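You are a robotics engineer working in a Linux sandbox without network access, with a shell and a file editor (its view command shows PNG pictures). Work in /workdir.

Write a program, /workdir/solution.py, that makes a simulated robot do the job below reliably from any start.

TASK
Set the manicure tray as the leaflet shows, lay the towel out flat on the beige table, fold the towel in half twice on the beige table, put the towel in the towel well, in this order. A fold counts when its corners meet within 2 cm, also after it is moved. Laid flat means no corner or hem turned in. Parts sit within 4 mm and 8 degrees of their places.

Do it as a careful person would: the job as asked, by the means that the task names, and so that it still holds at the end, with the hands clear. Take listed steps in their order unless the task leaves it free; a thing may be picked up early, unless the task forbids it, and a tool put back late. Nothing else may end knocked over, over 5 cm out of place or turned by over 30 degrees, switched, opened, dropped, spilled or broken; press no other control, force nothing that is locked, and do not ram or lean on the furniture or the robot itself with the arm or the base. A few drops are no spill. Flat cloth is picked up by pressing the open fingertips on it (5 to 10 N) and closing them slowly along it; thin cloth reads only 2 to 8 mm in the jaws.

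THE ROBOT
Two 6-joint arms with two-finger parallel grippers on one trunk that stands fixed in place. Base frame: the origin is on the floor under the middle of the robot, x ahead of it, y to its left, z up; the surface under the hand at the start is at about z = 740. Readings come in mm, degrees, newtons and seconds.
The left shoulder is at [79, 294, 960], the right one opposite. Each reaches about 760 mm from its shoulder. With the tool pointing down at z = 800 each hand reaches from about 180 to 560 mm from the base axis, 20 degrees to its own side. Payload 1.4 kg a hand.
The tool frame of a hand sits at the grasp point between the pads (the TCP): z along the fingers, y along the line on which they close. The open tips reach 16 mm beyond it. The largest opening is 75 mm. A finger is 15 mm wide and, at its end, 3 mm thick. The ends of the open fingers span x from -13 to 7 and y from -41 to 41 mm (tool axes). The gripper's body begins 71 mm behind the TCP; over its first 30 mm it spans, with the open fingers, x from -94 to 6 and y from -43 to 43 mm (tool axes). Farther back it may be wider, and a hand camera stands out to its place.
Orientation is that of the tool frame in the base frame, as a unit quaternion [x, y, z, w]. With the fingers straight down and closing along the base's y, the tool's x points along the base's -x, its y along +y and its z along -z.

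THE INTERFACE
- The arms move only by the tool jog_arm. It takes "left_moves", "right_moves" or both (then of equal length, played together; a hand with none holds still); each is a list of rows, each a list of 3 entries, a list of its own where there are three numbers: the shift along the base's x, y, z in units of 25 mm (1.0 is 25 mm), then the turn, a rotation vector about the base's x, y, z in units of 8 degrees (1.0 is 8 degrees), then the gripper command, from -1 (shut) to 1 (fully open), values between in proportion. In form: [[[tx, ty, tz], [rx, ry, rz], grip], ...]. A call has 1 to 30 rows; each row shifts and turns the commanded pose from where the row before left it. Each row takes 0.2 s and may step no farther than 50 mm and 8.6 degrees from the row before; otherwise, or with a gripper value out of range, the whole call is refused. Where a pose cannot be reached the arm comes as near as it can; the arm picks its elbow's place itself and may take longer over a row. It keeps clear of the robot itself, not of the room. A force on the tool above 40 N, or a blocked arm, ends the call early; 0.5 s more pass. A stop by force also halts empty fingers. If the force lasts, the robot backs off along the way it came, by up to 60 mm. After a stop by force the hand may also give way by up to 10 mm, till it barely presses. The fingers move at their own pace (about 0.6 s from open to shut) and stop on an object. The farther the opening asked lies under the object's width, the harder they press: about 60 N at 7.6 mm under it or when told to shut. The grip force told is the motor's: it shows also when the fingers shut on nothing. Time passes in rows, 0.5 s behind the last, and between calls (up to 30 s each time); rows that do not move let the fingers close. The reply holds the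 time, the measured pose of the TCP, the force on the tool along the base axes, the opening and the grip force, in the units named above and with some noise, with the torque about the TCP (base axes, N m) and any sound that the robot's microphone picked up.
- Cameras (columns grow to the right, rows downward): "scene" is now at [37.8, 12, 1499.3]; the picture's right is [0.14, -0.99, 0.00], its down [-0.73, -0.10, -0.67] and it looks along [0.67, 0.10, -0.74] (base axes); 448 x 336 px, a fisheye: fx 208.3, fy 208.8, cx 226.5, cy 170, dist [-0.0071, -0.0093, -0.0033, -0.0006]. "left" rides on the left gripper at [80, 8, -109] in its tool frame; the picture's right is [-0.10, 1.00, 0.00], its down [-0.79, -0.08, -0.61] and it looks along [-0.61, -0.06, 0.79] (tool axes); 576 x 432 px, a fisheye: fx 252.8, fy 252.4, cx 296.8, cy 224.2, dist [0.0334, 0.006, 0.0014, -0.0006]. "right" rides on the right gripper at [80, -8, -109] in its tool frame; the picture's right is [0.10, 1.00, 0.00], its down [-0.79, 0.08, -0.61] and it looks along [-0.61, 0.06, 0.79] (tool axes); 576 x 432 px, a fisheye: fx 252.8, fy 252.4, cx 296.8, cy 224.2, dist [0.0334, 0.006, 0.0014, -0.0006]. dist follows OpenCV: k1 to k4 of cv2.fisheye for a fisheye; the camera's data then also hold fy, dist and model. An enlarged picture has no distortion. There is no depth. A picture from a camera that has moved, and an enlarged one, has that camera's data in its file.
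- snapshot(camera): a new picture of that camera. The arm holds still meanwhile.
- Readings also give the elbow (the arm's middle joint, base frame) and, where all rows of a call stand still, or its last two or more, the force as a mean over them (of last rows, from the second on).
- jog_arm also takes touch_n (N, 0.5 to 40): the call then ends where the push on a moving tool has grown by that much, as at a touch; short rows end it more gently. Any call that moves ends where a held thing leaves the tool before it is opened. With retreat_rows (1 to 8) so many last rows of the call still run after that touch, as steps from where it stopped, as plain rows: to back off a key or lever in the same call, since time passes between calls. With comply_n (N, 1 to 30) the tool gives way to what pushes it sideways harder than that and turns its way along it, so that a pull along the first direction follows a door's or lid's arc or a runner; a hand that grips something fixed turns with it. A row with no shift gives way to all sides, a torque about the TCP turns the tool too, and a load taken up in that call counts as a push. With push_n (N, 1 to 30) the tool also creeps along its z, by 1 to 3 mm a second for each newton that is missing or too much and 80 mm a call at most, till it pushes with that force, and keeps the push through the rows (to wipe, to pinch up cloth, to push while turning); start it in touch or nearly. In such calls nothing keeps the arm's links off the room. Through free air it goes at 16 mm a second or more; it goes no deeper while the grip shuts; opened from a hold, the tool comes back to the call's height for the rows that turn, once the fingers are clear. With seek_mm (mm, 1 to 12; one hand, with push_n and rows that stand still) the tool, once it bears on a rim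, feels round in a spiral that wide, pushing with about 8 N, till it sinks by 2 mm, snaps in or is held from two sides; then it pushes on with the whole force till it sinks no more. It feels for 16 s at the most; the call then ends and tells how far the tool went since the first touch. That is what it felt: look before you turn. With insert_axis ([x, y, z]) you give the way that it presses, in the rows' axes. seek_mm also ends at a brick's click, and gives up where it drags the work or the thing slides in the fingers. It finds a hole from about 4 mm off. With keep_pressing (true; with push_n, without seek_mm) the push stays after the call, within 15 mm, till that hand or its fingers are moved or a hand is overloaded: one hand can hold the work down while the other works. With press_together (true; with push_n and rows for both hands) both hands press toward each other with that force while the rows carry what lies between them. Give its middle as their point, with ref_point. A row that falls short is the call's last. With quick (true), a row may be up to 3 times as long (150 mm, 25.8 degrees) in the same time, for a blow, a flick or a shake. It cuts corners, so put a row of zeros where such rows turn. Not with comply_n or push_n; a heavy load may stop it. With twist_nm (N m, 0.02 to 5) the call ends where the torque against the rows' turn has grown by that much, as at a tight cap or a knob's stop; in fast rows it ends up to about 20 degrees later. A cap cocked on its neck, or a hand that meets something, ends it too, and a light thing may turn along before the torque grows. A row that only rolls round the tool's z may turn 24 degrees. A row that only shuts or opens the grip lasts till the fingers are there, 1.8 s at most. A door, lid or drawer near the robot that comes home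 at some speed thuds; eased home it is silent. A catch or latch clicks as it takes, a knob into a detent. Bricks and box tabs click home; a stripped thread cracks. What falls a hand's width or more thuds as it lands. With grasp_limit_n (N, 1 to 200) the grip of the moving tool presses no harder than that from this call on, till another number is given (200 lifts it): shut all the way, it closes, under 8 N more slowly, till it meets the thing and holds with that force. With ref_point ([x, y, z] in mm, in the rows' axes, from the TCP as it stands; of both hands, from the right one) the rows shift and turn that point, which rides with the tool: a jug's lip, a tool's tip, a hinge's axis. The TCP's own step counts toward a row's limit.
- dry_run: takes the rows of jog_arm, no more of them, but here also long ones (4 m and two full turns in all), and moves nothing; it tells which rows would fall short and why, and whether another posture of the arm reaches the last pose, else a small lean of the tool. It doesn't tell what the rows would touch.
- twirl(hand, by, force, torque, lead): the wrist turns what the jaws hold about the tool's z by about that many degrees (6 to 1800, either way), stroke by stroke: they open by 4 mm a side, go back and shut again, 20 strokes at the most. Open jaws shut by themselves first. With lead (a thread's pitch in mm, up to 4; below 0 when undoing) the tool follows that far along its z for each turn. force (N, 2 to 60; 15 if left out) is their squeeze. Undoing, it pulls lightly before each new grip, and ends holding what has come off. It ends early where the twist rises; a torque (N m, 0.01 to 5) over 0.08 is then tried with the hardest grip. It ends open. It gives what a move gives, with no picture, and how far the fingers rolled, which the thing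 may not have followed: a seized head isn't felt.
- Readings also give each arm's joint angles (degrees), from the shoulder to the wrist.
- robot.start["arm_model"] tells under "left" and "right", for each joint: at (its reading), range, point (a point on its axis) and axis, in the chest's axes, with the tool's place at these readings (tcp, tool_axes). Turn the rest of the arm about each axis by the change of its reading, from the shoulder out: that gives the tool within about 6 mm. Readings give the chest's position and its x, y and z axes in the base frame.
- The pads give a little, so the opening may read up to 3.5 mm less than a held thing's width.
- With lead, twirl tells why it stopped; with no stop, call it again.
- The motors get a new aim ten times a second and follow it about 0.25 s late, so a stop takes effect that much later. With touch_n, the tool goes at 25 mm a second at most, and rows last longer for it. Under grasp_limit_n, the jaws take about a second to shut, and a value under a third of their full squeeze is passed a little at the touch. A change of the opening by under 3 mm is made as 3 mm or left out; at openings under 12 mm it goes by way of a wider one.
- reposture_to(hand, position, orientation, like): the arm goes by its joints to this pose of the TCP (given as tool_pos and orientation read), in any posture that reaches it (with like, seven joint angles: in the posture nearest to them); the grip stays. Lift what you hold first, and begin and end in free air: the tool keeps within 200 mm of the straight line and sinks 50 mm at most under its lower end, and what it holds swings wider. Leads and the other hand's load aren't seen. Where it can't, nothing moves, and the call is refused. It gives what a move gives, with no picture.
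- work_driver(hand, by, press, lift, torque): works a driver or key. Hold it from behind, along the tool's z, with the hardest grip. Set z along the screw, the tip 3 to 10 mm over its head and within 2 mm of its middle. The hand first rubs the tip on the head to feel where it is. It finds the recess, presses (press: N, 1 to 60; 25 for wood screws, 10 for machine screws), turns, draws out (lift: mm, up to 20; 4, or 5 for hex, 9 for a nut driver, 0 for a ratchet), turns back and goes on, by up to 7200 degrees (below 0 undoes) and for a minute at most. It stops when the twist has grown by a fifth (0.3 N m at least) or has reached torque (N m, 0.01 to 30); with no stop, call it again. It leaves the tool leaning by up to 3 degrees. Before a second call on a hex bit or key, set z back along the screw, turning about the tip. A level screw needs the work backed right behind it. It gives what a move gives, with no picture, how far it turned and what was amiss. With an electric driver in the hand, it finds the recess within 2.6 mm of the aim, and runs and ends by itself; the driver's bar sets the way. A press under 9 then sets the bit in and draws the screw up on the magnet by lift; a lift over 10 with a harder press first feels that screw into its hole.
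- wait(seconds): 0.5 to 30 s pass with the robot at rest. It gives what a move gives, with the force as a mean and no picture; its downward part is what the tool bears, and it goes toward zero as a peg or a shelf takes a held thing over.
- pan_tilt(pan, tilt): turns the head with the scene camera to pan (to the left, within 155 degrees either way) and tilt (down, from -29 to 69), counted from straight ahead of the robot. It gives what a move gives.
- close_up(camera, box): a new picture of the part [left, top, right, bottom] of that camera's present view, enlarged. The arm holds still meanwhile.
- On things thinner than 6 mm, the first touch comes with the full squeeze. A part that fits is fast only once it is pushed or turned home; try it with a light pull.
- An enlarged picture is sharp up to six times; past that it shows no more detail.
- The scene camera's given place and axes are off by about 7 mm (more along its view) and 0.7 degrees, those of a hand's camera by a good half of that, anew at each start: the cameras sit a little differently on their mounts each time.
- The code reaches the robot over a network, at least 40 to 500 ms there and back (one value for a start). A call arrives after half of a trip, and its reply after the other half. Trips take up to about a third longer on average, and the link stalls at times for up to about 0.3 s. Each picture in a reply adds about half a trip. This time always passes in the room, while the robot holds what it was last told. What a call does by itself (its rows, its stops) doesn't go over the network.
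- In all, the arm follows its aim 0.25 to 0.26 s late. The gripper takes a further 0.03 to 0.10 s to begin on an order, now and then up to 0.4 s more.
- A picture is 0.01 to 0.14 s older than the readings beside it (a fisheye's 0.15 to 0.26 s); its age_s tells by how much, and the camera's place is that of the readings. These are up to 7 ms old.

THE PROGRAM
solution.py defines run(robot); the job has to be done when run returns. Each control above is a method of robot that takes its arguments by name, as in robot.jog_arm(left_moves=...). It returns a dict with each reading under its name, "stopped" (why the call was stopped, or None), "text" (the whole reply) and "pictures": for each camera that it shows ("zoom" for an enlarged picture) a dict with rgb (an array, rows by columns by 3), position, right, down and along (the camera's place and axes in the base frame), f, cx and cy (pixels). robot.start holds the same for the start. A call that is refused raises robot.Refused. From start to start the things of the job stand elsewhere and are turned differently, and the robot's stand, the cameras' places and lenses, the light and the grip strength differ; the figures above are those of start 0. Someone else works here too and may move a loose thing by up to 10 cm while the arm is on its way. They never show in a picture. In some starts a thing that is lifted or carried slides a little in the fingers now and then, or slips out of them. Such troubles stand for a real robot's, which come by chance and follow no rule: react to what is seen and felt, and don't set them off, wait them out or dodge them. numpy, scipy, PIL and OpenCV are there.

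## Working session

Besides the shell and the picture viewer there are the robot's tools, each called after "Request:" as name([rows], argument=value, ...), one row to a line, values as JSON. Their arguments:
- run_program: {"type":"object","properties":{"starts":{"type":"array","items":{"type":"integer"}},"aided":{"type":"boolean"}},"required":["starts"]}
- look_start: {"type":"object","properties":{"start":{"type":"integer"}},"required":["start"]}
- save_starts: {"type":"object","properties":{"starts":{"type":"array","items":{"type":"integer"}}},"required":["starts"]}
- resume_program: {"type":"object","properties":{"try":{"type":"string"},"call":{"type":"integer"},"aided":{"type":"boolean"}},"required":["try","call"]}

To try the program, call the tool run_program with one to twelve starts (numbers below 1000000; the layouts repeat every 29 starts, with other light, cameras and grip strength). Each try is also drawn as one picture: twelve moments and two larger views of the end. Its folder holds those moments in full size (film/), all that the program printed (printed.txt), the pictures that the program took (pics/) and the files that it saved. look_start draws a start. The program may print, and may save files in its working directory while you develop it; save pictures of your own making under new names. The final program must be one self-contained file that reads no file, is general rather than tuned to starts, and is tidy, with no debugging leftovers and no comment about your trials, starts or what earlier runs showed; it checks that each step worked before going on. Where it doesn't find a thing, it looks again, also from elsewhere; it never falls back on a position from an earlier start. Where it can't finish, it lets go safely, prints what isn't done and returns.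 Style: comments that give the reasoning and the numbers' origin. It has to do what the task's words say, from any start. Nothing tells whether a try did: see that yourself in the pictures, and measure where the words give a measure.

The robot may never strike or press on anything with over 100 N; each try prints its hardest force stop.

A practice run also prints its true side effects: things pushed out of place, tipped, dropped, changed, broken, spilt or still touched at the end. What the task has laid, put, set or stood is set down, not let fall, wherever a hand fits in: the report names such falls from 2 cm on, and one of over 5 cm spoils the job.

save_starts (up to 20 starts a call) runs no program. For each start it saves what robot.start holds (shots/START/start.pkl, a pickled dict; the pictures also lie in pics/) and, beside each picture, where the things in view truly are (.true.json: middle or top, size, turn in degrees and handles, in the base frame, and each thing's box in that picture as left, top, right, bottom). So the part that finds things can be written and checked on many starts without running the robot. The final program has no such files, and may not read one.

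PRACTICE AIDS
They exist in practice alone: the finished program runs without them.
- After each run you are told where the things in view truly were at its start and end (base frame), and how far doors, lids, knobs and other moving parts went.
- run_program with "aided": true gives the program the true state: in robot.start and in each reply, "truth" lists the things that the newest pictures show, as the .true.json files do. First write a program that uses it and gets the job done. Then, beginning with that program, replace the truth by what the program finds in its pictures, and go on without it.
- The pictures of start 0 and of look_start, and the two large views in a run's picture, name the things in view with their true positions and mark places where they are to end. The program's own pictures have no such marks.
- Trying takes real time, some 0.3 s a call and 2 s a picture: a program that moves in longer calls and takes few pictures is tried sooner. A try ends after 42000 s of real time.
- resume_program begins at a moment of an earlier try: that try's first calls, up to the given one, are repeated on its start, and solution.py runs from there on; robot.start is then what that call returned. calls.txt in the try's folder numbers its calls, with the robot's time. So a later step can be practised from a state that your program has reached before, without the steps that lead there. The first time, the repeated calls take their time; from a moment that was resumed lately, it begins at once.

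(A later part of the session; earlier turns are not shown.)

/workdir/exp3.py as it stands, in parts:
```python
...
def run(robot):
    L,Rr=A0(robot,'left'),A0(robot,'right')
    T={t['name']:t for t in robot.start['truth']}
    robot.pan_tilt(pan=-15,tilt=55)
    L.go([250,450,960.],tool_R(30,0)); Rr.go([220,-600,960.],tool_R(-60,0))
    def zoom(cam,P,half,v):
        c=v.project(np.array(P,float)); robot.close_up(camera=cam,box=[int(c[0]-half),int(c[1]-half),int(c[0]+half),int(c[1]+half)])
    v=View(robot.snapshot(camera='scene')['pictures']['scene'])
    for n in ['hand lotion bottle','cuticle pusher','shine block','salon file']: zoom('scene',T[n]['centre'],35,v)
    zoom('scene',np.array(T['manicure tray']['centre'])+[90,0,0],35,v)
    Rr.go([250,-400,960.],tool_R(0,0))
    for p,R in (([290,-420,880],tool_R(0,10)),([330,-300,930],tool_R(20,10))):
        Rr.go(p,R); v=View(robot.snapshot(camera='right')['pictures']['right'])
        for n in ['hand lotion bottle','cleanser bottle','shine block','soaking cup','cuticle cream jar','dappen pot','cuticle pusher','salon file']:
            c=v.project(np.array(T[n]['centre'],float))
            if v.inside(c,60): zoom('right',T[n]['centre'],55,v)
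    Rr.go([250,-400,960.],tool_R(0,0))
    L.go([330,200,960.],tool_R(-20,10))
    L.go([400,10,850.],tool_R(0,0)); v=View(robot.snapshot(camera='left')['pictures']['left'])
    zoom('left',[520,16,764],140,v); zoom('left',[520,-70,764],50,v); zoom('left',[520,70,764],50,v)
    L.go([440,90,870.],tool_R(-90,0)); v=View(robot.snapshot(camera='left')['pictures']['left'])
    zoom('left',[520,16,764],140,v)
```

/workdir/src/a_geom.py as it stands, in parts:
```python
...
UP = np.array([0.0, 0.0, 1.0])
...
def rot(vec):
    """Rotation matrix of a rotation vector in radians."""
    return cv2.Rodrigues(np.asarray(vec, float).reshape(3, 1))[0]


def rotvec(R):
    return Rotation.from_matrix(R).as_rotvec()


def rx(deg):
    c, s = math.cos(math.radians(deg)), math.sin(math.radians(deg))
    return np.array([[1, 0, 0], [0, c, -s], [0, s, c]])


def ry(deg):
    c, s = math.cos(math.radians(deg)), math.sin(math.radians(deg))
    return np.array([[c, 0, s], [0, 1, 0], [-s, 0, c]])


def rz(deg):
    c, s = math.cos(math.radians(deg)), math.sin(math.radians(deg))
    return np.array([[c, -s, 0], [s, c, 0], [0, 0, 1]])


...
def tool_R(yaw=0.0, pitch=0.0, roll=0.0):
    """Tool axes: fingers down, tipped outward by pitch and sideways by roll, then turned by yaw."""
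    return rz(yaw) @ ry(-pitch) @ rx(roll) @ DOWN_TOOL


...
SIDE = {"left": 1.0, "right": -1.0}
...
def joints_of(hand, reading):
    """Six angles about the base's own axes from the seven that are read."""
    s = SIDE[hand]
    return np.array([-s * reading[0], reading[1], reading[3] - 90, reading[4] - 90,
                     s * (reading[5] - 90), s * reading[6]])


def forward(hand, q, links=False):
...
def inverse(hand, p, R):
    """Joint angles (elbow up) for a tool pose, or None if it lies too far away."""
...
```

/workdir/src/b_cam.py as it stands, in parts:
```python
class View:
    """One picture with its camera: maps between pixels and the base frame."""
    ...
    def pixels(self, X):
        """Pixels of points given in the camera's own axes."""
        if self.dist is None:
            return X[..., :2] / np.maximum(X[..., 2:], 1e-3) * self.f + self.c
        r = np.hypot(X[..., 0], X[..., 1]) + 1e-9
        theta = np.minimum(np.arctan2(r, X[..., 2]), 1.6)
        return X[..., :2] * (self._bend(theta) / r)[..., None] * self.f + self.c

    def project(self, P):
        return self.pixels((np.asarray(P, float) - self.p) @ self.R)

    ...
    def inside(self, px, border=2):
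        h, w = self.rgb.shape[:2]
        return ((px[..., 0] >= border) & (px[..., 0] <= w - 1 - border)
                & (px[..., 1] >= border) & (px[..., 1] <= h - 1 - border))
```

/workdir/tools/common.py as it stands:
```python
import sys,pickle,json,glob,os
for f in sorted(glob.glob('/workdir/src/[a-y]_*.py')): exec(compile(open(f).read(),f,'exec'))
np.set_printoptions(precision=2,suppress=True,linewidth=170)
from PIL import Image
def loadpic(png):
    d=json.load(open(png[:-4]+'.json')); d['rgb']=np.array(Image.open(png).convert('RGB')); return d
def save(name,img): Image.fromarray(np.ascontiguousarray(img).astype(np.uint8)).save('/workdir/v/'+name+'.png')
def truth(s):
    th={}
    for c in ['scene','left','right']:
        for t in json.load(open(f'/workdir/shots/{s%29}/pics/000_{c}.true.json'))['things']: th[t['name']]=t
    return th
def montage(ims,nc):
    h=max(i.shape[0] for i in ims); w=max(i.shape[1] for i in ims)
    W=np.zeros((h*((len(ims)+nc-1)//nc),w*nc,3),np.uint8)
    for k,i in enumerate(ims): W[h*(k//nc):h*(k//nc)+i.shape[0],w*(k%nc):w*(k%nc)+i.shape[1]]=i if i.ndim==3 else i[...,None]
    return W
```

View /workdir/v/a.png

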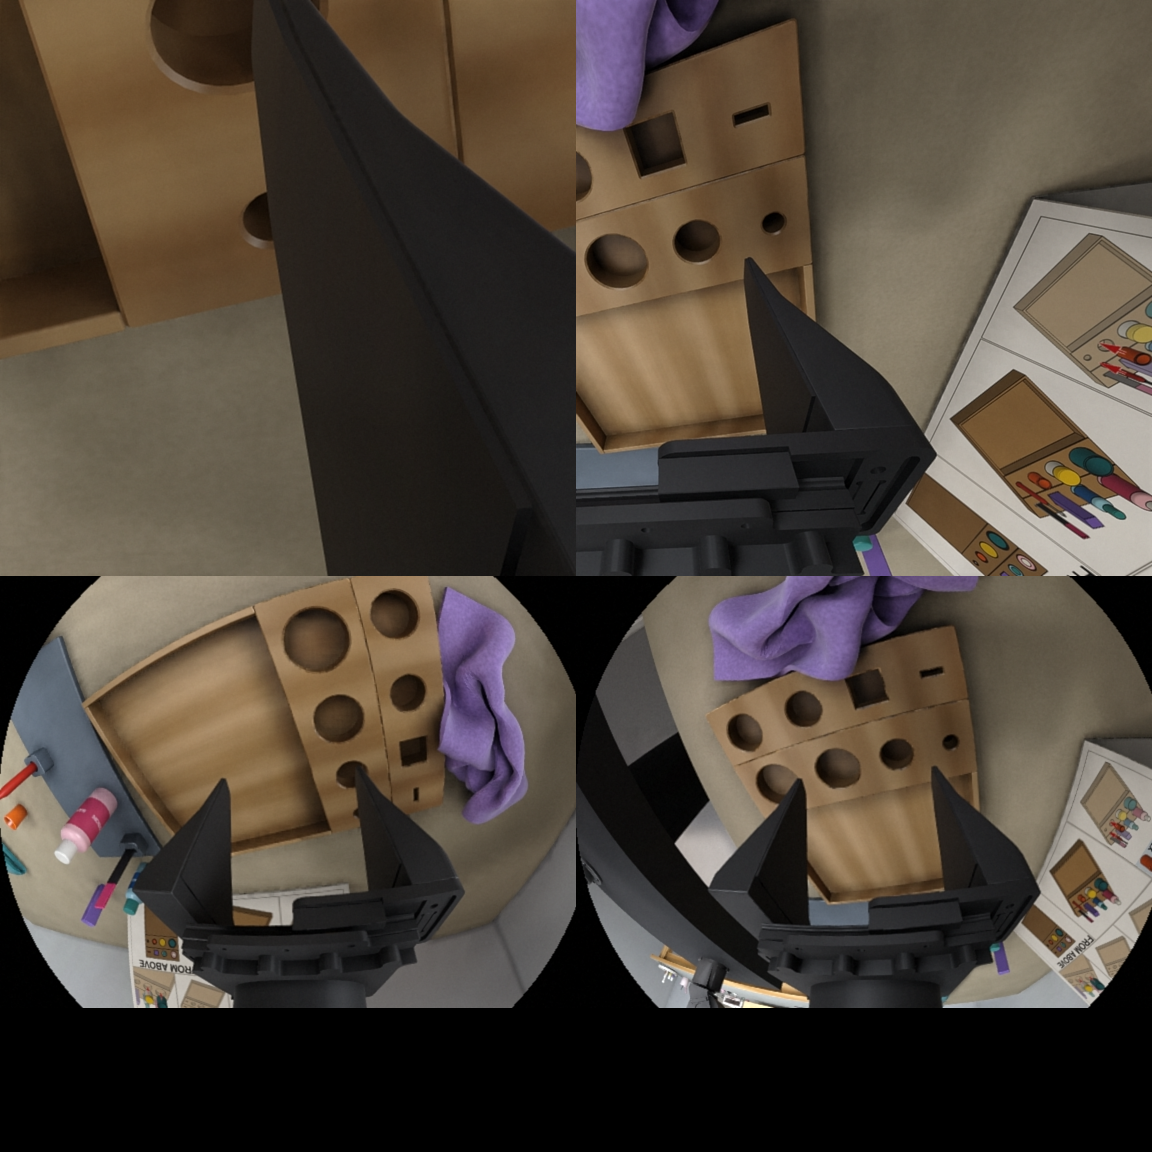

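```bash
cd /workdir; cat > tools/t3.py <<'E'
exec(open('/workdir/tools/common.py').read())
v=View(loadpic('runs/004_start0/pics/008_zoom.png'))
def tray(P): return np.asarray(P)@rz(-89).T+[425,16,740]
u,w=np.meshgrid(np.arange(-135,135,.3333),np.arange(175,-175,-.3333))
px=v.project(tray(np.stack([u,w,u*0+24],-1))).astype(np.float32)
im=cv2.remap(v.rgb,px[...,0],px[...,1],cv2.INTER_CUBIC)
for k in range(-120,130,20):
    cv2.line(im,(int((k+135)*3),0),(int((k+135)*3),8),(0,0,255)); cv2.putText(im,str(k),(int((k+135)*3)-10,20),0,.35,(0,0,255))
for k in range(-160,170,20):
    cv2.line(im,(0,int((175-k)*3)),(8,int((175-k)*3)),(0,0,255)); cv2.putText(im,str(k),(10,int((175-k)*3)+4),0,.35,(0,0,255))
save('a',im)
E
python3 tools/t3.py
```

```text
(no output)
```

View /workdir/v/a.png

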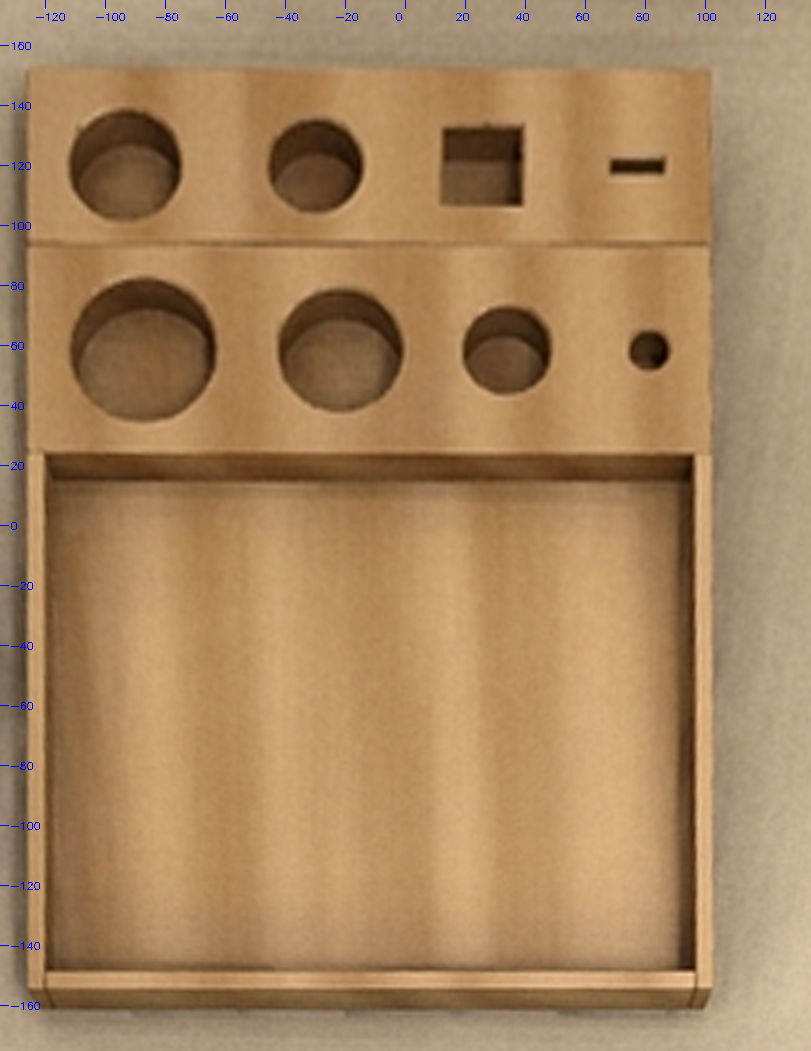

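```bash
cd /workdir; cat > tools/t4.py <<'E'
exec(open('/workdir/tools/common.py').read())
# colour of table / wood / board / towel in scene + hand pictures
def lc(c):
    c=np.log(np.asarray(c,float)+4); return np.array([c.mean(),c[0]-c[1],c[1]-c[2]])
for s in range(0,29,2):
    T=truth(s); out=[]
    for cam in ('scene','left','right'):
        v=View(loadpic(f'shots/{s}/pics/000_{cam}.png'))
        g=np.random.default_rng(0).uniform(-1,1,(300,2))
        def col(P):
            px=v.project(P); ok=v.inside(px); px=px[ok].astype(int); c=v.rgb[px[:,1],px[:,0]]; c=c[c.max(1)>60]
            return np.median(c,0) if len(c)>20 else np.full(3,np.nan)
        tb=col(np.c_[g[:,0]*170+np.array(T['beige table']['top'][0])-230,g[:,1]*450-100,g[:,0]*0+740])
        w=col(np.array(T['towel well']['top'])+np.c_[g*60,g[:,0]*0])
        out.append('%s %s wood %s'%(tb.astype(int),lc(tb)[1:],lc(w)-lc(tb)))
    print(s,' | '.join(out))
E
python3 tools/t4.py 2>/dev/null
```

```text
0 [164 135 116] [0.19 0.15] wood [0.03 0.05 0.22] | [167 142 124] [0.16 0.13] wood [0.02 0.08 0.23] | [173 146 122] [0.17 0.17] wood [0.   0.09 0.22]
2 [102  93  91] [0.09 0.02] wood [-0.02  0.09  0.28] | [87 92 86] [-0.05  0.06] wood [0.13 0.21 0.18] | [99 95 98] [ 0.04 -0.03] wood [-0.03  0.11  0.3 ]
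4 [118 100  89] [0.16 0.11] wood [-0.05  0.09  0.28] | [133 110  97] [0.18 0.12] wood [0.01 0.04 0.27] | [132 110 101] [0.18 0.08] wood [-0.05  0.08  0.28]
6 [125 109 100] [0.13 0.08] wood [-0.07  0.08  0.3 ] | [120 101  97] [0.17 0.04] wood [-0.05  0.04  0.32] | [142 132 127] [0.07 0.04] wood [-0.12  0.08  0.34]
8 [103  90  70] [0.13 0.24] wood [0.01 0.12 0.25] | [116  95  81] [0.19 0.15] wood [0.06 0.08 0.28] | [103  93  78] [0.1  0.17] wood [0.13 0.11 0.18]
10 [140 128 120] [0.09 0.06] wood [0.06 0.06 0.23] | [121 115 108] [0.05 0.06] wood [0.15 0.13 0.26] | [158 133 115] [0.17 0.14] wood [-0.03  0.08  0.25]
12 [128 113 107] [0.12 0.05] wood [0.13 0.08 0.22] | [121 110 106] [0.1  0.03] wood [0.19 0.09 0.22] | [137 120 113] [0.13 0.06] wood [0.08 0.07 0.25]
14 [123 106  89] [0.14 0.17] wood [0.21 0.15 0.28] | [141 122 111] [0.14 0.09] wood [0.3  0.12 0.33] | [145 124 102] [0.15 0.19] wood [0.29 0.14 0.26]
16 [124 114 102] [0.08 0.11] wood [0.03 0.09 0.21] | [117 106  92] [0.1  0.14] wood [0.09 0.1  0.18] | [126 117 103] [0.07 0.12] wood [-0.    0.12  0.2 ]
18 [117  98  80] [0.17 0.19] wood [0.12 0.07 0.2 ] | [117 104  90] [0.11 0.14] wood [0.1  0.12 0.22] | [140 122 103] [0.13 0.16] wood [0.07 0.09 0.18]
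20 [157 134 124] [0.16 0.08] wood [0.12 0.06 0.23] | [155 135 130] [0.13 0.04] wood [0.17 0.07 0.25] | [175 144 116] [0.19 0.21] wood [0.05 0.06 0.13]
22 [114 112 102] [0.02 0.09] wood [-0.01  0.12  0.24] | [133 111  97] [0.18 0.13] wood [0.02 0.1  0.27] | [129 109  92] [0.16 0.16] wood [0.02 0.08 0.2 ]
24 [140 122 117] [0.13 0.04] wood [-0.    0.07  0.27] | [136 125 116] [0.08 0.07] wood [0.04 0.09 0.21] | [142 129 120] [0.09 0.07] wood [0.09 0.06 0.17]
26 [180 164 167] [ 0.09 -0.02] wood [-0.    0.08  0.27] | [163 158 165] [ 0.03 -0.04] wood [0.08 0.07 0.24] | [192 181 175] [0.06 0.03] wood [0.05 0.08 0.19]
28 [122 115 103] [0.06 0.11] wood [0.17 0.12 0.21] | [121 115 102] [0.05 0.12] wood [0.19 0.13 0.21] | [119 118 117] [0.01 0.01] wood [0.18 0.1  0.23]
```

```bash
cd /workdir; cat > src/c_edges.py <<'E'


def log_colour(rgb):
    """In log colour a change of light or of colour cast is only an offset."""
    return np.log(np.asarray(rgb, np.float32) + 6.0)


def sample(image, px):
    px = np.asarray(px, np.float32)
    flat = px.reshape(-1, 2)
    pad = -len(flat) % 256                     # cv2.remap takes no very long rows
    grid = np.vstack([flat, np.zeros((pad, 2), np.float32)]).reshape(-1, 256, 2)
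    out = cv2.remap(image, grid, None, cv2.INTER_LINEAR, borderMode=cv2.BORDER_REPLICATE)
    return out.reshape(len(flat) + pad, -1)[:len(flat)].reshape(px.shape[:-1] + image.shape[2:])


def edge_normals(view, X, along, out):
    """Pixels and outward unit normals of edge points (all in the camera's axes)."""
    px = view.pixels(X)
    t = view.pixels(X + 0.3 * along) - px
    n = np.stack([t[:, 1], -t[:, 0]], 1)
    n /= np.linalg.norm(n, axis=1, keepdims=True) + 1e-9
    side = ((view.pixels(X + 0.3 * out) - px) * n).sum(1)
    return px, n * np.where(side < 0, -1, 1)[:, None]


def profiles(image, px, n, reach, step=0.5):
    """Colour along each normal, averaged over three lines side by side."""
    s = np.arange(-reach, reach + 0.01, step)
    t = np.stack([-n[:, 1], n[:, 0]], 1)
    line = px[:, None] + s[None, :, None] * n[:, None]
    return s, sum(sample(image, line + k * t[:, None]) for k in (-1.0, 0.0, 1.0)) / 3


def best_peaks(s, score):
    """Place (finer than a step) and height of each row's highest inner peak."""
    peak = (score[:, 1:-1] >= score[:, :-2]) & (score[:, 1:-1] > score[:, 2:])
    k = np.where(peak, score[:, 1:-1], -1).argmax(1) + 1
    i = np.arange(len(k))
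    a, b, c = score[i, k - 1], score[i, k], score[i, k + 1]
    shift = np.clip(0.5 * (a - c) / np.minimum(a - 2 * b + c, -1e-9), -0.5, 0.5)
    return s[k] + shift * (s[1] - s[0]), np.where(peak[i, k - 1], b, 0.0)


def robust_step(J, r, w, prior_info, prior_off, scale):
    """Gauss-Newton step with Cauchy weights, so that stray edges count little."""
    d = np.zeros(J.shape[1])
    for k in range(6):
        e = r - J @ d
        c = scale * (2.0 if k < 2 else 1.0)
        ww = w / (1 + (e / c) ** 2) ** 2
        H = J.T @ (J * ww[:, None])
        d = np.linalg.solve(H + prior_info, J.T @ (ww * r) - prior_info @ prior_off)
    return d, H, r - J @ d


def pose_jacobian(view, X, n, centre):
    """Change of the edges along their normals for a small shift and a turn about centre."""
    px = view.pixels(X)
    g = np.stack([((view.pixels(X + 0.05 * e) - px) * n).sum(1) / 0.05 for e in np.eye(3)], 1)
    return np.hstack([g, np.cross(X - centre, g)])
E
cat > src/d_tray.py <<'E'


# The tray in its own axes (origin on the table under its middle, the holes
# toward +y), measured in rectified close-ups: x, y, half width, half length
# (None for a round hole). Which part goes where is the leaflet's "from above".
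TRAY_HALF = np.array([115.0, 155.0])
TRAY_TOP, TRAY_FLOOR = 24.0, 6.0
WELL_CENTRE, WELL_HALF = np.array([0.0, -62.0]), np.array([109.0, 87.0])
HOLES = {
    "lotion": (-82.0, 122.0, 19.0, None), "cleanser": (-18.0, 122.0, 16.0, None),
    "block": (38.0, 122.0, 13.7, 13.7), "file": (90.0, 122.0, 9.2, 3.2),
    "cup": (-76.0, 60.0, 24.5, None), "jar": (-10.0, 60.0, 21.0, None),
    "pot": (46.0, 60.0, 14.8, None), "pusher": (94.0, 60.0, 7.0, None)}


def outline(x, y, a, b, gap=4.0):
    """Points on a circle or a rectangle, with their outward directions."""
    if b is None:
        t = np.linspace(0, 2 * np.pi, int(2 * np.pi * a / gap) + 6, endpoint=False)
        n = np.stack([np.cos(t), np.sin(t)], 1)
        return np.array([x, y]) + a * n, n
    pts, out = [], []
    for nx, ny in ((1, 0), (-1, 0), (0, 1), (0, -1)):
        half = b if nx else a
        k = int(2 * half / gap) + 1
        s = (np.arange(k) + 0.5) / k * 2 * (half - 1) - (half - 1)
        pts.append(np.array([x + nx * a, y + ny * b]) + s[:, None] * [abs(ny), abs(nx)])
        out.append(np.tile([nx, ny], (k, 1)))
    return np.vstack(pts), np.vstack(out).astype(float)


def tray_edges(eye, filled=()):
    """Edge points of the tray seen from eye (tray axes), outward directions, and
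    whether each is on the outside (wood against table) or a rim (dark against lit)."""
    shapes = [outline(*h) for name, h in HOLES.items() if name not in filled]
    shapes.append(outline(*WELL_CENTRE, *WELL_HALF, gap=8.0))
    rims = sum(len(p) for p, _ in shapes)
    shapes.append(outline(0.0, 0.0, *TRAY_HALF, gap=8.0))
    p, n = np.vstack([p for p, _ in shapes]), np.vstack([n for _, n in shapes])
    outside = np.arange(len(p)) >= rims
    wall_in_view = outside & (((eye[:2] - p) * n).sum(1) > 0)
    return np.c_[p, np.where(wall_in_view, 0.0, TRAY_TOP)], np.c_[n, np.zeros(len(n))], outside


def warmth(log_rgb):
    return log_rgb[..., 0] - log_rgb[..., 2]


class TrayFit:
    """Pose of the tray in a camera's axes (X = R @ P + t), fitted to its edges."""

    def __init__(self, view, R, t, filled=()):
        self.view, self.R, self.t, self.filled = view, R, t, filled
        self.image = cv2.GaussianBlur(log_colour(view.rgb), (0, 0), 0.6)
        top = np.array([[x, y, TRAY_TOP] for x in range(-100, 101, 10) for y in (-110, -60, -10, 92)])
        px = view.pixels(top @ R.T + t)
        colours = sample(self.image, px[view.inside(px)]) if view.inside(px).any() else np.zeros((1, 3))
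        self.wood = np.percentile(warmth(colours), 70)
        self.share, self.count, self.info, self.rms = 0.0, 0, np.zeros((6, 6)), 9.0

    def _edges(self):
        P, N, outside = tray_edges(-self.R.T @ self.t, self.filled)
        X = P @ self.R.T + self.t
        px, n = edge_normals(self.view, X, np.cross(N, UP) @ self.R.T, N @ self.R.T)
        ok = self.view.inside(px, 4) & (X[:, 2] > 0.45 * np.linalg.norm(X, axis=1))
        return P[ok], X[ok], px[ok], n[ok], outside[ok]

    def _scores(self, px, n, outside, reach, width=2):
        s, c = profiles(self.image, px, n, reach + width * 0.5 + 0.5)
        inner, outer = c[:, :-2 * width], c[:, 2 * width:]
        d = outer - inner
        wood_in = warmth(inner) > self.wood - 0.27
        wood_out = warmth(outer) > self.wood - 0.27
        lit = outer.mean(2) > 3.6
        rim = np.minimum(d.mean(2), 1.0) * (wood_in & wood_out & lit)
        side = np.minimum(-1.5 * warmth(d), 1.0) * (wood_in & lit & (np.abs(outer[..., 1] - outer[..., 0] + 0.1) < 0.25))
        return s[width:-width], np.where(outside[:, None], side, rim), wood_in | wood_out

    def search(self, degrees):
        """Coarse start: try turns of the camera, which is what the arm's readings miss most."""
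        P, X, px, n, outside = self._edges()
        if len(P) < 30:
            return self
        blur = cv2.GaussianBlur(self.image, (0, 0), 2.0 * self.view.f[0] / 250)
        wood = cv2.erode((warmth(self.image) > self.wood - 0.45).astype(np.float32), np.ones((5, 5)))
        maps = [blur.mean(2) , -1.5 * warmth(blur)]
        grad = [np.dstack([cv2.Sobel(m, cv2.CV_32F, 1, 0), cv2.Sobel(m, cv2.CV_32F, 0, 1)]) for m in maps]
        grad[0] *= wood[..., None]
        steps = np.arange(-degrees, degrees + 0.1, 0.75)
        best = -1e9
        for roll in np.arange(-degrees, degrees + 0.1, 2.0):
            turns = np.array([rz(roll) @ rx(a) @ ry(b) for a in steps for b in steps])
            q = self.view.pixels(np.einsum("kij,nj->kni", turns, X[::2]))
            g = np.where(outside[::2, None], sample(grad[1], q), sample(grad[0], q))
            score = (np.clip((g * n[::2]).sum(2), -0.1, 0.4) * self.view.inside(q)).sum(1)
            if score.max() > best:
                best, turn = score.max(), turns[score.argmax()]
        self.R, self.t = turn @ self.R, turn @ self.t
        return self

    def refine(self, reaches=(9, 6, 4, 3, 2, 2)):
        # The prior is weak (30 mm, 6 degrees); it only holds what the edges leave open.
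        prior = np.diag([1 / 30.0 ** 2] * 3 + [1 / 0.1 ** 2] * 3)
        moved = np.zeros(6)
        for reach in reaches:
            P, X, px, n, outside = self._edges()
            if len(P) < 30:
                return self
            s, score, woody = self._scores(px, n, outside, reach)
            off, strength = best_peaks(s, score * np.exp(-0.3 * (s / reach) ** 2))
            ok = strength > 0.07
            if ok.sum() < 25:
                return self
            J = pose_jacobian(self.view, X, n, np.zeros(3))
            w = np.clip(strength[ok] / 0.25, 0, 1) * np.where(outside[ok], 0.5, 1.0)
            d, H, e = robust_step(J[ok], off[ok], w, prior, moved, max(1.0, reach / 2))
            moved += d
            self.R, self.t = rot(d[3:]) @ self.R, rot(d[3:]) @ self.t + d[:3]
        good = np.abs(e) < 1.0
        self.count, self.info = int(good.sum()), H
        self.share = self.count / max(1, woody.any(1).sum())
        self.rms = float(np.sqrt(np.mean(e[good] ** 2))) if good.any() else 9.0
        self.found = (P[ok], px[ok] + off[ok, None] * n[ok], n[ok], e, outside[ok])
        return self
E
cat > tools/t5.py <<'E'
exec(open('/workdir/tools/common.py').read())
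Rt,pt=rz(-89),np.array([425,16,740.])
ims=[];res={}
for s in (0,29,58):
  log=pickle.load(open(f'runs/006_start{s}/log.pkl','rb'))
  for i,e in enumerate(log):
    v=View(e['pic']); t0=time.time()
    f=TrayFit(v,v.R.T@Rt,v.R.T@(pt-v.p)).search(6).refine()
    Rc=Rt@f.R.T; pc=pt-Rc@f.t
    e['Rc'],e['pc'],e['share'],e['count'],e['info']=Rc,pc,f.share,f.count,f.info; e['found']=getattr(f,'found',None); e['fR'],e['ft']=f.R,f.t
    if s==0 or f.share<.6: print(s,i,e['h'],'%.2f %d %.2f'%(f.share,f.count,f.rms),pc-v.p,np.degrees(rotvec(Rc@v.R.T)),'%.1f'%(time.time()-t0))
    if s==0 and i%8==0:
        im=v.rgb.copy(); P,X,px,n,o=f._edges()
        for q in px: cv2.circle(im,tuple(np.round(q).astype(int)),0,(0,255,0))
        ims.append(im[:330])
  pickle.dump(log,open(f'v/log{s}.pkl','wb'))
save('a',montage(ims,2))
E
python3 tools/t5.py
```

```text
0 0 left 0.91 404 0.28 [-8.33 -6.51  5.62] [-0.97 -0.8   2.92] 0.1
0 1 left 0.87 382 0.29 [-7.29 -7.7   3.92] [ 0.   -1.13  3.16] 0.1
0 2 left 0.98 348 0.23 [-15.61   2.     0.96] [-0.87 -1.4   3.24] 0.1
0 3 left 0.88 394 0.28 [-15.7   -0.09   4.5 ] [ 0.04 -1.72  3.17] 0.1
0 4 left 0.98 325 0.25 [-16.35   0.36  -0.97] [-1.4  -0.76  2.52] 0.1
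0 5 left 0.96 428 0.24 [-15.52  -1.75   0.01] [-0.87 -2.26  3.12] 0.1
0 6 left 0.94 423 0.22 [-16.06  -4.65   0.33] [-0.75 -1.46  2.74] 0.1
0 7 left 0.94 439 0.22 [-15.11  -2.47   2.79] [-1.03 -0.68  2.71] 0.1
0 8 left 0.98 418 0.32 [-12.81  -7.79  -0.12] [-1.57 -0.59  2.73] 0.1
0 9 left 0.98 431 0.30 [-9.78 -9.7   0.68] [-1.29 -0.97  2.59] 0.1
0 10 left 0.88 406 0.29 [-11.64  -7.32   5.68] [-0.8  -0.25  2.64] 0.1
0 11 left 0.92 356 0.24 [ -3.8  -10.02   0.62] [-0.24 -1.95  2.8 ] 0.1
0 12 left 0.85 375 0.37 [-10.22  -8.91   3.28] [-1.01 -0.86  3.15] 0.1
0 13 left 0.95 369 0.25 [-4.23 -9.77  1.29] [-0.06 -1.76  2.81] 0.1
0 14 left 0.97 398 0.25 [-9.99 -7.53 -0.39] [-0.79 -1.24  3.13] 0.1
0 15 left 0.98 402 0.29 [-6.69 -9.46  0.89] [ 0.02 -1.62  2.93] 0.1
0 16 left 0.92 382 0.28 [-13.04  -6.08   0.67] [-0.34 -1.36  3.24] 0.1
0 17 left 0.95 428 0.25 [-16.05  -3.15   0.61] [-1.26 -1.21  2.75] 0.1
0 18 left 0.93 365 0.26 [-2.84 -7.98  2.5 ] [-0.05 -1.15  2.79] 0.1
0 19 left 0.92 377 0.29 [-3.68 -8.15  4.89] [-0.91 -0.92  2.6 ] 0.1
0 20 left 0.95 374 0.23 [-13.94  -2.65   3.07] [-0.83 -0.75  3.08] 0.1
0 21 left 0.95 328 0.22 [-14.89   2.48   0.18] [-1.38 -0.33  2.84] 0.1
0 22 right 0.97 376 0.38 [ 1.93  2.12 -5.28] [-2.66  1.16 -0.79] 0.1
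0 23 right 0.94 388 0.48 [-0.25 -6.63  0.04] [-2.92  1.1  -0.99] 0.1
0 24 right 0.89 306 0.47 [-0.12 -9.02  0.69] [-3.14  1.14 -1.08] 0.1
0 25 right 0.91 399 0.46 [ 0.09 -7.13 -4.31] [-2.22  0.93 -1.28] 0.1
0 26 right 0.96 373 0.37 [-4.14  1.75 -1.83] [-2.98  1.25 -0.84] 0.1
0 27 right 0.94 416 0.45 [-0.73 -4.67 -1.71] [-2.59  1.05 -1.11] 0.1
0 28 right 0.93 340 0.44 [-0.47 -4.79 -0.97] [-3.45  0.22 -0.77] 0.1
0 29 right 0.96 435 0.41 [-3.09 -4.18  1.24] [-2.6   1.18 -0.84] 0.1
0 30 right 0.88 377 0.51 [-0.24 -5.7   0.61] [-2.45  2.   -1.03] 0.1
0 31 right 0.93 386 0.47 [ 2.38 -1.43 -6.81] [-3.28  0.29 -0.99] 0.1
0 32 right 0.92 417 0.49 [  3.38 -11.62  -1.6 ] [-2.92  0.37 -1.31] 0.1
0 33 right 0.90 343 0.52 [ 1.03 -0.51 -6.99] [-3.49  0.19 -0.72] 0.1
0 34 right 0.91 399 0.43 [-2.5  -7.39 -5.23] [-2.09  1.68 -1.25] 0.1
0 35 right 0.93 412 0.46 [ 1.88 -9.96 -1.41] [-3.08  0.04 -1.06] 0.1
0 36 right 0.98 397 0.38 [ 0.81 -9.46 -2.22] [-3.38 -0.17 -1.13] 0.1
0 37 right 0.86 303 0.41 [ 1.94 -6.76  2.66] [-3.01  0.25 -0.54] 0.1
0 38 right 0.95 442 0.46 [  3.87 -11.92  -3.84] [-2.86  0.24 -1.44] 0.1
0 39 right 0.93 436 0.44 [  3.92 -12.23  -3.74] [-3.03  0.21 -1.39] 0.1
0 40 right 0.91 340 0.41 [-2.12 -5.64  3.48] [-2.98  0.13 -0.62] 0.1
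0 41 right 0.93 371 0.43 [ 1.42  4.12 -5.45] [-2.28  1.96 -0.92] 0.1
0 42 right 0.98 366 0.37 [ 2.74  1.26 -5.48] [-2.68  0.53 -0.53] 0.1
0 43 right 0.96 416 0.47 [-0.53 -6.5  -3.66] [-2.2   0.9  -1.15] 0.1
```

View /workdir/v/a.png

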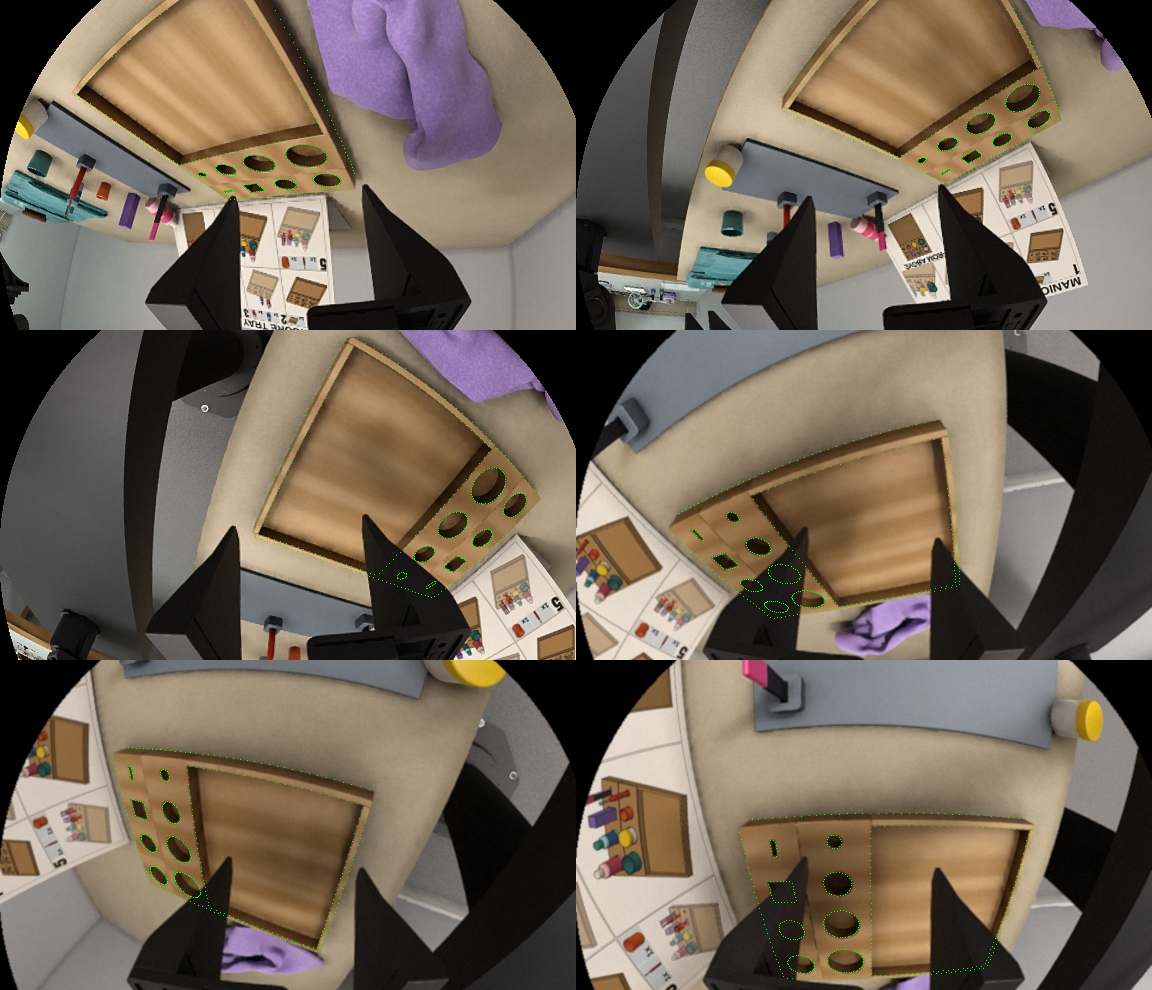

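```bash
cd /workdir; cat > tools/t6.py <<'E'
exec(open('/workdir/tools/common.py').read())
def mount(h):
    s=SIDE[h]
    M=np.column_stack([[-0.10*s,1,0],[-.79,-.08*s,-.61],[-.61,-.06*s,.79]]); u,_,vt=np.linalg.svd(M); return np.array([80,8*s,-109.]),u@vt
def torques(h,q):
    p,R,(sh,el,pj,wr)=forward(h,q,True)
    n=rz(q[0])[:,1]; a5=rz(q[0])@ry(q[1]+q[2]+q[3])[:,0]; a6=-R[:,2]
    ms=[(1.2,(sh+el)/2,1),(1.0,(el+pj)/2,2),(0.4,pj,2),(0.4,wr,3),(0.9,wr+R@[10,0,70],5)]
    ax={1:(sh,n),2:(el,n),3:(pj,n),4:(wr,a5),5:(wr,a6)}
    t=np.zeros(6)
    for j,(o,a) in ax.items():
        t[j]=sum(np.cross(c-o,[0,0,-9.81*m])@a for m,c,k in ms if k>=j)/1000
    return t
for s in (0,29,58):
  log=pickle.load(open(f'v/log{s}.pkl','rb'))
  for h in SIDE:
    D=[]
    for e in log:
        if e['h']!=h: continue
        v=View(e['pic']); r=e['r']
        q=joints_of(h,r[h+'_joint angles']); p,R=forward(h,q)
        D.append([v,q,e])
    mp=np.mean([forward(h,q)[1].T@(v.p-forward(h,q)[0]) for v,q,e in D],0); mR=Rotation.from_matrix([forward(h,q)[1].T@v.R for v,q,e in D]).mean().as_matrix()
    if s==0: print(h,mp,mR.T.ravel(),np.degrees(rotvec(mR@mount(h)[1].T)))
    for d in D:
        R=d[0].R@mR.T; d[1]=inverse(h,d[0].p-R@mp,R); d.append(torques(h,d[1])); d.append(np.clip((inverse(h,d[2]['cp'],d[2]['cR'])-d[1])/np.array([.2,.5,.5,.5,.5,.5]),-1,1))
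    for name,use in (('off',[1,0,0,0]),('+grav',[1,1,0,0]),('+dir',[1,1,1,0]),('+sgn',[1,1,1,1])):
        def res(x):
            out=[]
            for v,q,e,tq,sg in D:
                p,R=forward(h,q+x[:6]+use[1]*x[6:12]*tq+use[2]*x[12:18]*sg+use[3]*x[27:33]*np.tanh(tq/.1))
                pc=p+R@(mp+x[18:21]); Rc=R@rot(np.radians(x[21:24]))@mR
                W=rz(x[26]); pc=W@(pc-[425,16,0])+[425+x[24],16+x[25],0]; Rc=W@Rc
                # error of the TCP rather than of the camera
                k=np.array([0,0,135.]); out.append(np.r_[pc+Rc@k-e['pc']-e['Rc']@k,3*np.degrees(rotvec(Rc@e['Rc'].T))])
            return np.r_[np.ravel(out),x[:6]/3,x[6:18]/2,x[18:21]/3,x[21:24]/.4,x[24:27]/.4,x[27:]]
        o=optimize.least_squares(res,np.zeros(33)); r=o.fun[:6*len(D)].reshape(-1,6); x=o.x
        print(s,h,name,'mm',r[:,:3].std(0),'deg',r[:,3:].std(0)/3)
        if name in('+sgn',): print('     off',x[:6],'grav',x[6:12],'dir',x[12:18],'\n     sgn',x[27:],'mount',x[18:24])
E
python3 tools/t6.py
```

```text
left [  79.66    9.12 -109.26] [-0.1   1.    0.   -0.79 -0.08 -0.61 -0.61 -0.06  0.79] [ 0.07 -0.13 -0.09]
0 left off mm [1.2  1.1  1.73] deg [0.19 0.18 0.24]
0 left +grav mm [0.98 1.08 1.45] deg [0.21 0.27 0.24]
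0 left +dir mm [0.75 0.93 1.25] deg [0.17 0.23 0.17]
0 left +sgn mm [0.74 0.87 1.25] deg [0.18 0.24 0.17]
     off [-0.48 -2.09  2.06 -2.09  0.68  2.59] grav [ 0.    0.1  -0.06  0.4   0.03 -0.11] dir [-0.16 -0.13 -0.26 -0.2  -0.12 -0.07] 
     sgn [-0.   -0.23  0.23  0.11  0.32 -0.27] mount [-1.75 -3.14 -3.01 -0.15  0.07  0.07]
right [  80.27   -9.07 -110.66] [ 0.1   1.    0.   -0.79  0.08 -0.61 -0.61  0.06  0.79] [ 0.01 -0.04  0.13]
0 right off mm [1.31 1.13 1.39] deg [0.33 0.25 0.18]
0 right +grav mm [1.25 1.06 0.91] deg [0.26 0.21 0.18]
0 right +dir mm [0.95 0.78 0.79] deg [0.23 0.15 0.15]
0 right +sgn mm [0.96 0.78 0.79] deg [0.23 0.13 0.15]
     off [-0.2   2.13 -1.97  2.28 -2.06 -1.57] grav [-0.   -0.11  0.18  0.08  0.22 -0.01] dir [-0.23 -0.09  0.01  0.04 -0.19 -0.11] 
     sgn [ 0.    0.24 -0.22  0.12 -0.17  0.  ] mount [ 4.44  1.96  2.04  0.01 -0.15 -0.06]
29 left off mm [1.32 1.08 1.86] deg [0.2  0.18 0.23]
29 left +grav mm [1.12 1.11 1.54] deg [0.24 0.28 0.23]
29 left +dir mm [0.9  0.99 1.42] deg [0.2  0.26 0.17]
29 left +sgn mm [0.88 0.92 1.41] deg [0.22 0.27 0.17]
     off [-0.46 -2.26  2.35 -2.09  0.56  2.26] grav [ 0.    0.11 -0.13  0.36 -0.27 -0.09] dir [-0.18 -0.09 -0.2  -0.16 -0.12 -0.09] 
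     sgn [-0.   -0.25  0.26  0.17  0.28 -0.2 ] mount [ 2.56 -2.9  -1.64 -0.05  0.31  0.08]
29 right off mm [1.47 1.17 1.49] deg [0.32 0.22 0.19]
29 right +grav mm [1.31 1.08 1.1 ] deg [0.24 0.22 0.19]
29 right +dir mm [0.96 0.94 0.93] deg [0.22 0.17 0.17]
29 right +sgn mm [0.96 0.92 0.94] deg [0.22 0.16 0.17]
     off [-0.25  1.77 -1.55  2.32 -2.2  -1.33] grav [-0.   -0.08  0.1   0.43  0.57 -0.06] dir [-0.22 -0.12 -0.02  0.05 -0.17 -0.13] 
     sgn [-0.    0.2  -0.17  0.13 -0.13 -0.12] mount [ 3.93  0.42 -6.16  0.22  0.11 -0.  ]
58 left off mm [1.24 1.06 1.8 ] deg [0.19 0.15 0.24]
58 left +grav mm [1.02 1.05 1.56] deg [0.22 0.23 0.23]
58 left +dir mm [0.8  0.78 1.4 ] deg [0.18 0.21 0.16]
58 left +sgn mm [0.79 0.7  1.39] deg [0.2  0.22 0.16]
     off [-0.55 -2.05  2.16 -2.29  0.71  2.19] grav [ 0.    0.09 -0.06  0.2  -0.07 -0.09] dir [-0.19 -0.1  -0.22 -0.16 -0.11 -0.07] 
     sgn [ 0.   -0.23  0.24  0.19  0.29 -0.21] mount [-2.84 -0.65 -0.12 -0.14 -0.01 -0.02]
58 right off mm [1.41 1.18 1.39] deg [0.31 0.22 0.17]
58 right +grav mm [1.35 1.07 0.97] deg [0.23 0.2  0.17]
58 right +dir mm [0.98 0.9  0.86] deg [0.21 0.16 0.15]
58 right +sgn mm [0.99 0.89 0.86] deg [0.2  0.16 0.15]
     off [-0.17  1.86 -1.81  2.3  -2.2  -1.19] grav [ 0.   -0.09  0.15  0.25  0.08 -0.05] dir [-0.22 -0.08  0.01  0.04 -0.19 -0.09] 
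     sgn [ 0.    0.21 -0.2   0.14 -0.11 -0.1 ] mount [ 6.67  1.88  0.24  0.07 -0.4  -0.07]
```

```bash
cd /workdir; cat > tools/t7.py <<'E'
exec(open('/workdir/tools/common.py').read())
names=list(HOLES)
def geo_basis(P,outside):
    # columns: per hole du,dv,dr ; well 4 sides; outer top; outer foot
    B=np.zeros((len(P),3*8+6,3))
    for k,nm in enumerate(names):
        x,y,a,b=HOLES[nm]; d=P[:,:2]-[x,y]
        m=(~outside)&(np.abs(d[:,0])<a+.1)&(np.abs(d[:,1])<(b or a)+.1)
        B[m,3*k,0]=1;B[m,3*k+1,1]=1
        if b is None: B[m,3*k+2,:2]=d[m]/a
        else: B[m,3*k+2,:2]=np.c_[np.abs(d[m,0])>a-.1,np.abs(d[m,1])>b-.1]*np.sign(d[m])
    w=(~outside)&(P[:,1]<25.1)
    B[w&(P[:,1]>24.9),24,1]=1; B[w&(P[:,1]<-148.9),25,1]=-1; m=w&(np.abs(P[:,0])>108.9); B[m,26,0]=np.sign(P[m,0])
    for k,m in ((27,outside&(P[:,2]>1)),(28,outside&(P[:,2]<1))):
        B[m,k,:2]=np.c_[np.abs(P[m,0])>114.9,np.abs(P[m,1])>154.9]*np.sign(P[m,:2])
    return B
for s in (0,29,58):
  log=pickle.load(open(f'v/log{s}.pkl','rb'))
  for h in SIDE:
    H=np.zeros((34,34)); g=np.zeros(34); tot=0;n=0
    for e in log:
        if e['h']!=h: continue
        v=View(e['pic']); P,px,nn,err,o=e['found']; ok=np.abs(err)<1.5; P,px,nn,o=P[ok],px[ok],nn[ok],o[ok]
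        X=P@e['fR'].T+e['ft']; p0=v.pixels(X); r=((px-p0)*nn).sum(1)
        J=pose_jacobian(v,X,nn,np.zeros(3)); m=(p0-v.c)
        th2=((m/v.f)**2).sum(1)
        Ji=np.c_[(m*nn).sum(1)/100,nn,(m*nn).sum(1)*th2/100]
        Jg=np.einsum('nkj,nj->nk',geo_basis(P,o),J[:,:3]@e['fR'])
        A=np.c_[Ji,Jg]; Q=np.eye(len(r))-J@np.linalg.pinv(J); A=Q@A; r=Q@r
        H+=A.T@A; g+=A.T@r; tot+=r@r; n+=len(r)
    pr=np.r_[[.01]*4,[.05]*30]; pr[4+26]=1e4; pr[4+24]=1e4;pr[4+25]=1e4
    x=np.linalg.solve(H+np.diag(pr),g)
    print(s,h,'rms %.2f -> %.2f'%((tot/n)**.5,((tot-g@x)/n)**.5),'f%%,cx,cy,k1%%',x[:4],'out',x[31:33]); print('    ',x[4:28].reshape(8,3).T.round(1).tolist())
E
python3 tools/t7.py
```

```text
0 left rms 0.32 -> 0.25 f%%,cx,cy,k1%% [-0.26 -1.47 -1.7  -0.15] out [ 0.47 -0.35]
     [[0.5, 0.5, 0.6, 0.7, 0.3, 0.4, 0.4, 0.4], [-0.0, 0.0, -0.1, 0.0, -0.3, -0.3, -0.3, -0.3], [-0.2, -0.2, -0.3, -0.2, -0.1, -0.2, -0.1, -0.3]]
0 right rms 0.48 -> 0.31 f%%,cx,cy,k1%% [-0.3   0.28  0.25  0.  ] out [ 0.23 -0.77]
     [[0.0, 0.0, 0.2, 0.2, 0.0, 0.3, 0.2, 0.2], [0.6, 0.2, 0.0, -0.1, 0.1, 0.1, -0.0, -0.1], [-1.0, -1.0, -0.8, -0.4, -0.8, -0.6, -0.5, -0.7]]
29 left rms 0.42 -> 0.29 f%%,cx,cy,k1%% [-0.04 -1.15 -0.36 -0.12] out [ 0.28 -0.52]
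     [[0.1, 0.1, 0.2, 0.4, 0.1, 0.1, 0.1, 0.1], [-0.2, -0.1, -0.0, 0.2, -0.3, -0.2, -0.2, -0.1], [-0.7, -0.8, -0.8, -0.1, -0.4, -0.5, -0.6, -0.9]]
29 right rms 0.45 -> 0.30 f%%,cx,cy,k1%% [-0.19  0.08 -0.67 -0.05] out [ 0.45 -0.48]
     [[-0.1, -0.0, 0.2, -0.2, -0.0, 0.3, 0.2, -0.0], [0.5, 0.1, 0.1, -0.0, 0.0, -0.1, -0.2, -0.3], [-0.9, -0.9, -0.7, -0.4, -0.7, -0.6, -0.5, -0.7]]
58 left rms 0.34 -> 0.25 f%%,cx,cy,k1%% [-0.22 -0.73 -0.75 -0.15] out [ 0.45 -0.51]
     [[0.3, 0.3, 0.3, 0.8, 0.2, 0.2, 0.3, 0.2], [-0.1, -0.1, -0.2, 0.0, -0.3, -0.3, -0.3, -0.3], [-0.3, -0.4, -0.5, -0.2, -0.2, -0.3, -0.3, -0.5]]
58 right rms 0.38 -> 0.30 f%%,cx,cy,k1%% [-0.23  0.56 -1.53 -0.08] out [ 0.16 -0.65]
     [[-0.1, 0.0, 0.1, 0.2, 0.0, 0.2, 0.1, -0.0], [0.2, -0.1, -0.1, -0.4, -0.1, -0.2, -0.3, -0.4], [-0.7, -0.6, -0.5, -0.4, -0.5, -0.4, -0.2, -0.4]]
```

```bash
cd /workdir; cat > tools/t8.py <<'E'
exec(open('/workdir/tools/common.py').read())
def jac(h,q):
    p,R=forward(h,q); J=np.zeros((6,6))
    for j in range(6):
        p2,R2=forward(h,q+np.eye(6)[j]*.01); J[:,j]=np.r_[(p2-p)/1000,rotvec(R2@R.T)]/math.radians(.01)
    return J
for s in (0,58):
  log=pickle.load(open(f'v/log{s}.pkl','rb'))
  for h in SIDE:
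    E=[];T=[]
    for e in log:
        if e['h']!=h: continue
        r=e['r'];q=joints_of(h,r[h+'_joint angles'])
        E.append(np.radians(inverse(h,e['cp'],e['cR'])-q)); T.append(jac(h,q).T@np.r_[r[h+'_mean force'],r[h+'_wrist_torque']])
    E=np.array(E);T=np.array(T)
    out=[]
    for j in range(6):
        k=np.polyfit(E[:,j],T[:,j],1); out.append('%.0f/%.2f/%.2f'%(k[0],k[1],np.std(T[:,j]-np.polyval(k,E[:,j]))))
    print(s,h,out)
K=np.diag([80,80,80,10,10,10.])
for p in ([300,300,760],[450,300,760],[500,200,760]):
    q=inverse('left',np.array(p,float),tool_R()); J=jac('left',q); print(p,(J@np.linalg.inv(K)@J.T)[:3,:3].ravel()*1000)
E
python3 tools/t8.py
```

```text
0 left ['-25/0.09/0.22', '29/0.07/0.45', '-101/0.12/0.63', '73/0.76/0.96', '-5/-0.01/0.09', '-7/-0.01/0.15']
0 right ['-7/-0.01/0.24', '26/0.12/0.43', '-105/-0.33/0.56', '69/0.27/0.97', '1/-0.03/0.10', '-7/-0.00/0.16']
58 left ['-22/0.04/0.20', '29/0.05/0.38', '-96/0.31/0.49', '65/0.96/0.86', '-5/-0.01/0.10', '-6/-0.01/0.14']
58 right ['-13/0.03/0.24', '25/0.17/0.44', '-108/-0.12/0.47', '73/0.44/0.93', '2/-0.02/0.10', '-7/-0.01/0.16']
[300, 300, 760] [ 8.69 -0.    0.1  -0.    3.68  0.    0.1   0.    0.95]
[450, 300, 760] [ 8.01 -0.    0.66 -0.    4.86  0.    0.66  0.    2.27]
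[500, 200, 760] [ 7.49 -0.4   0.78 -0.4   5.58 -0.31  0.78 -0.31  3.  ]
```

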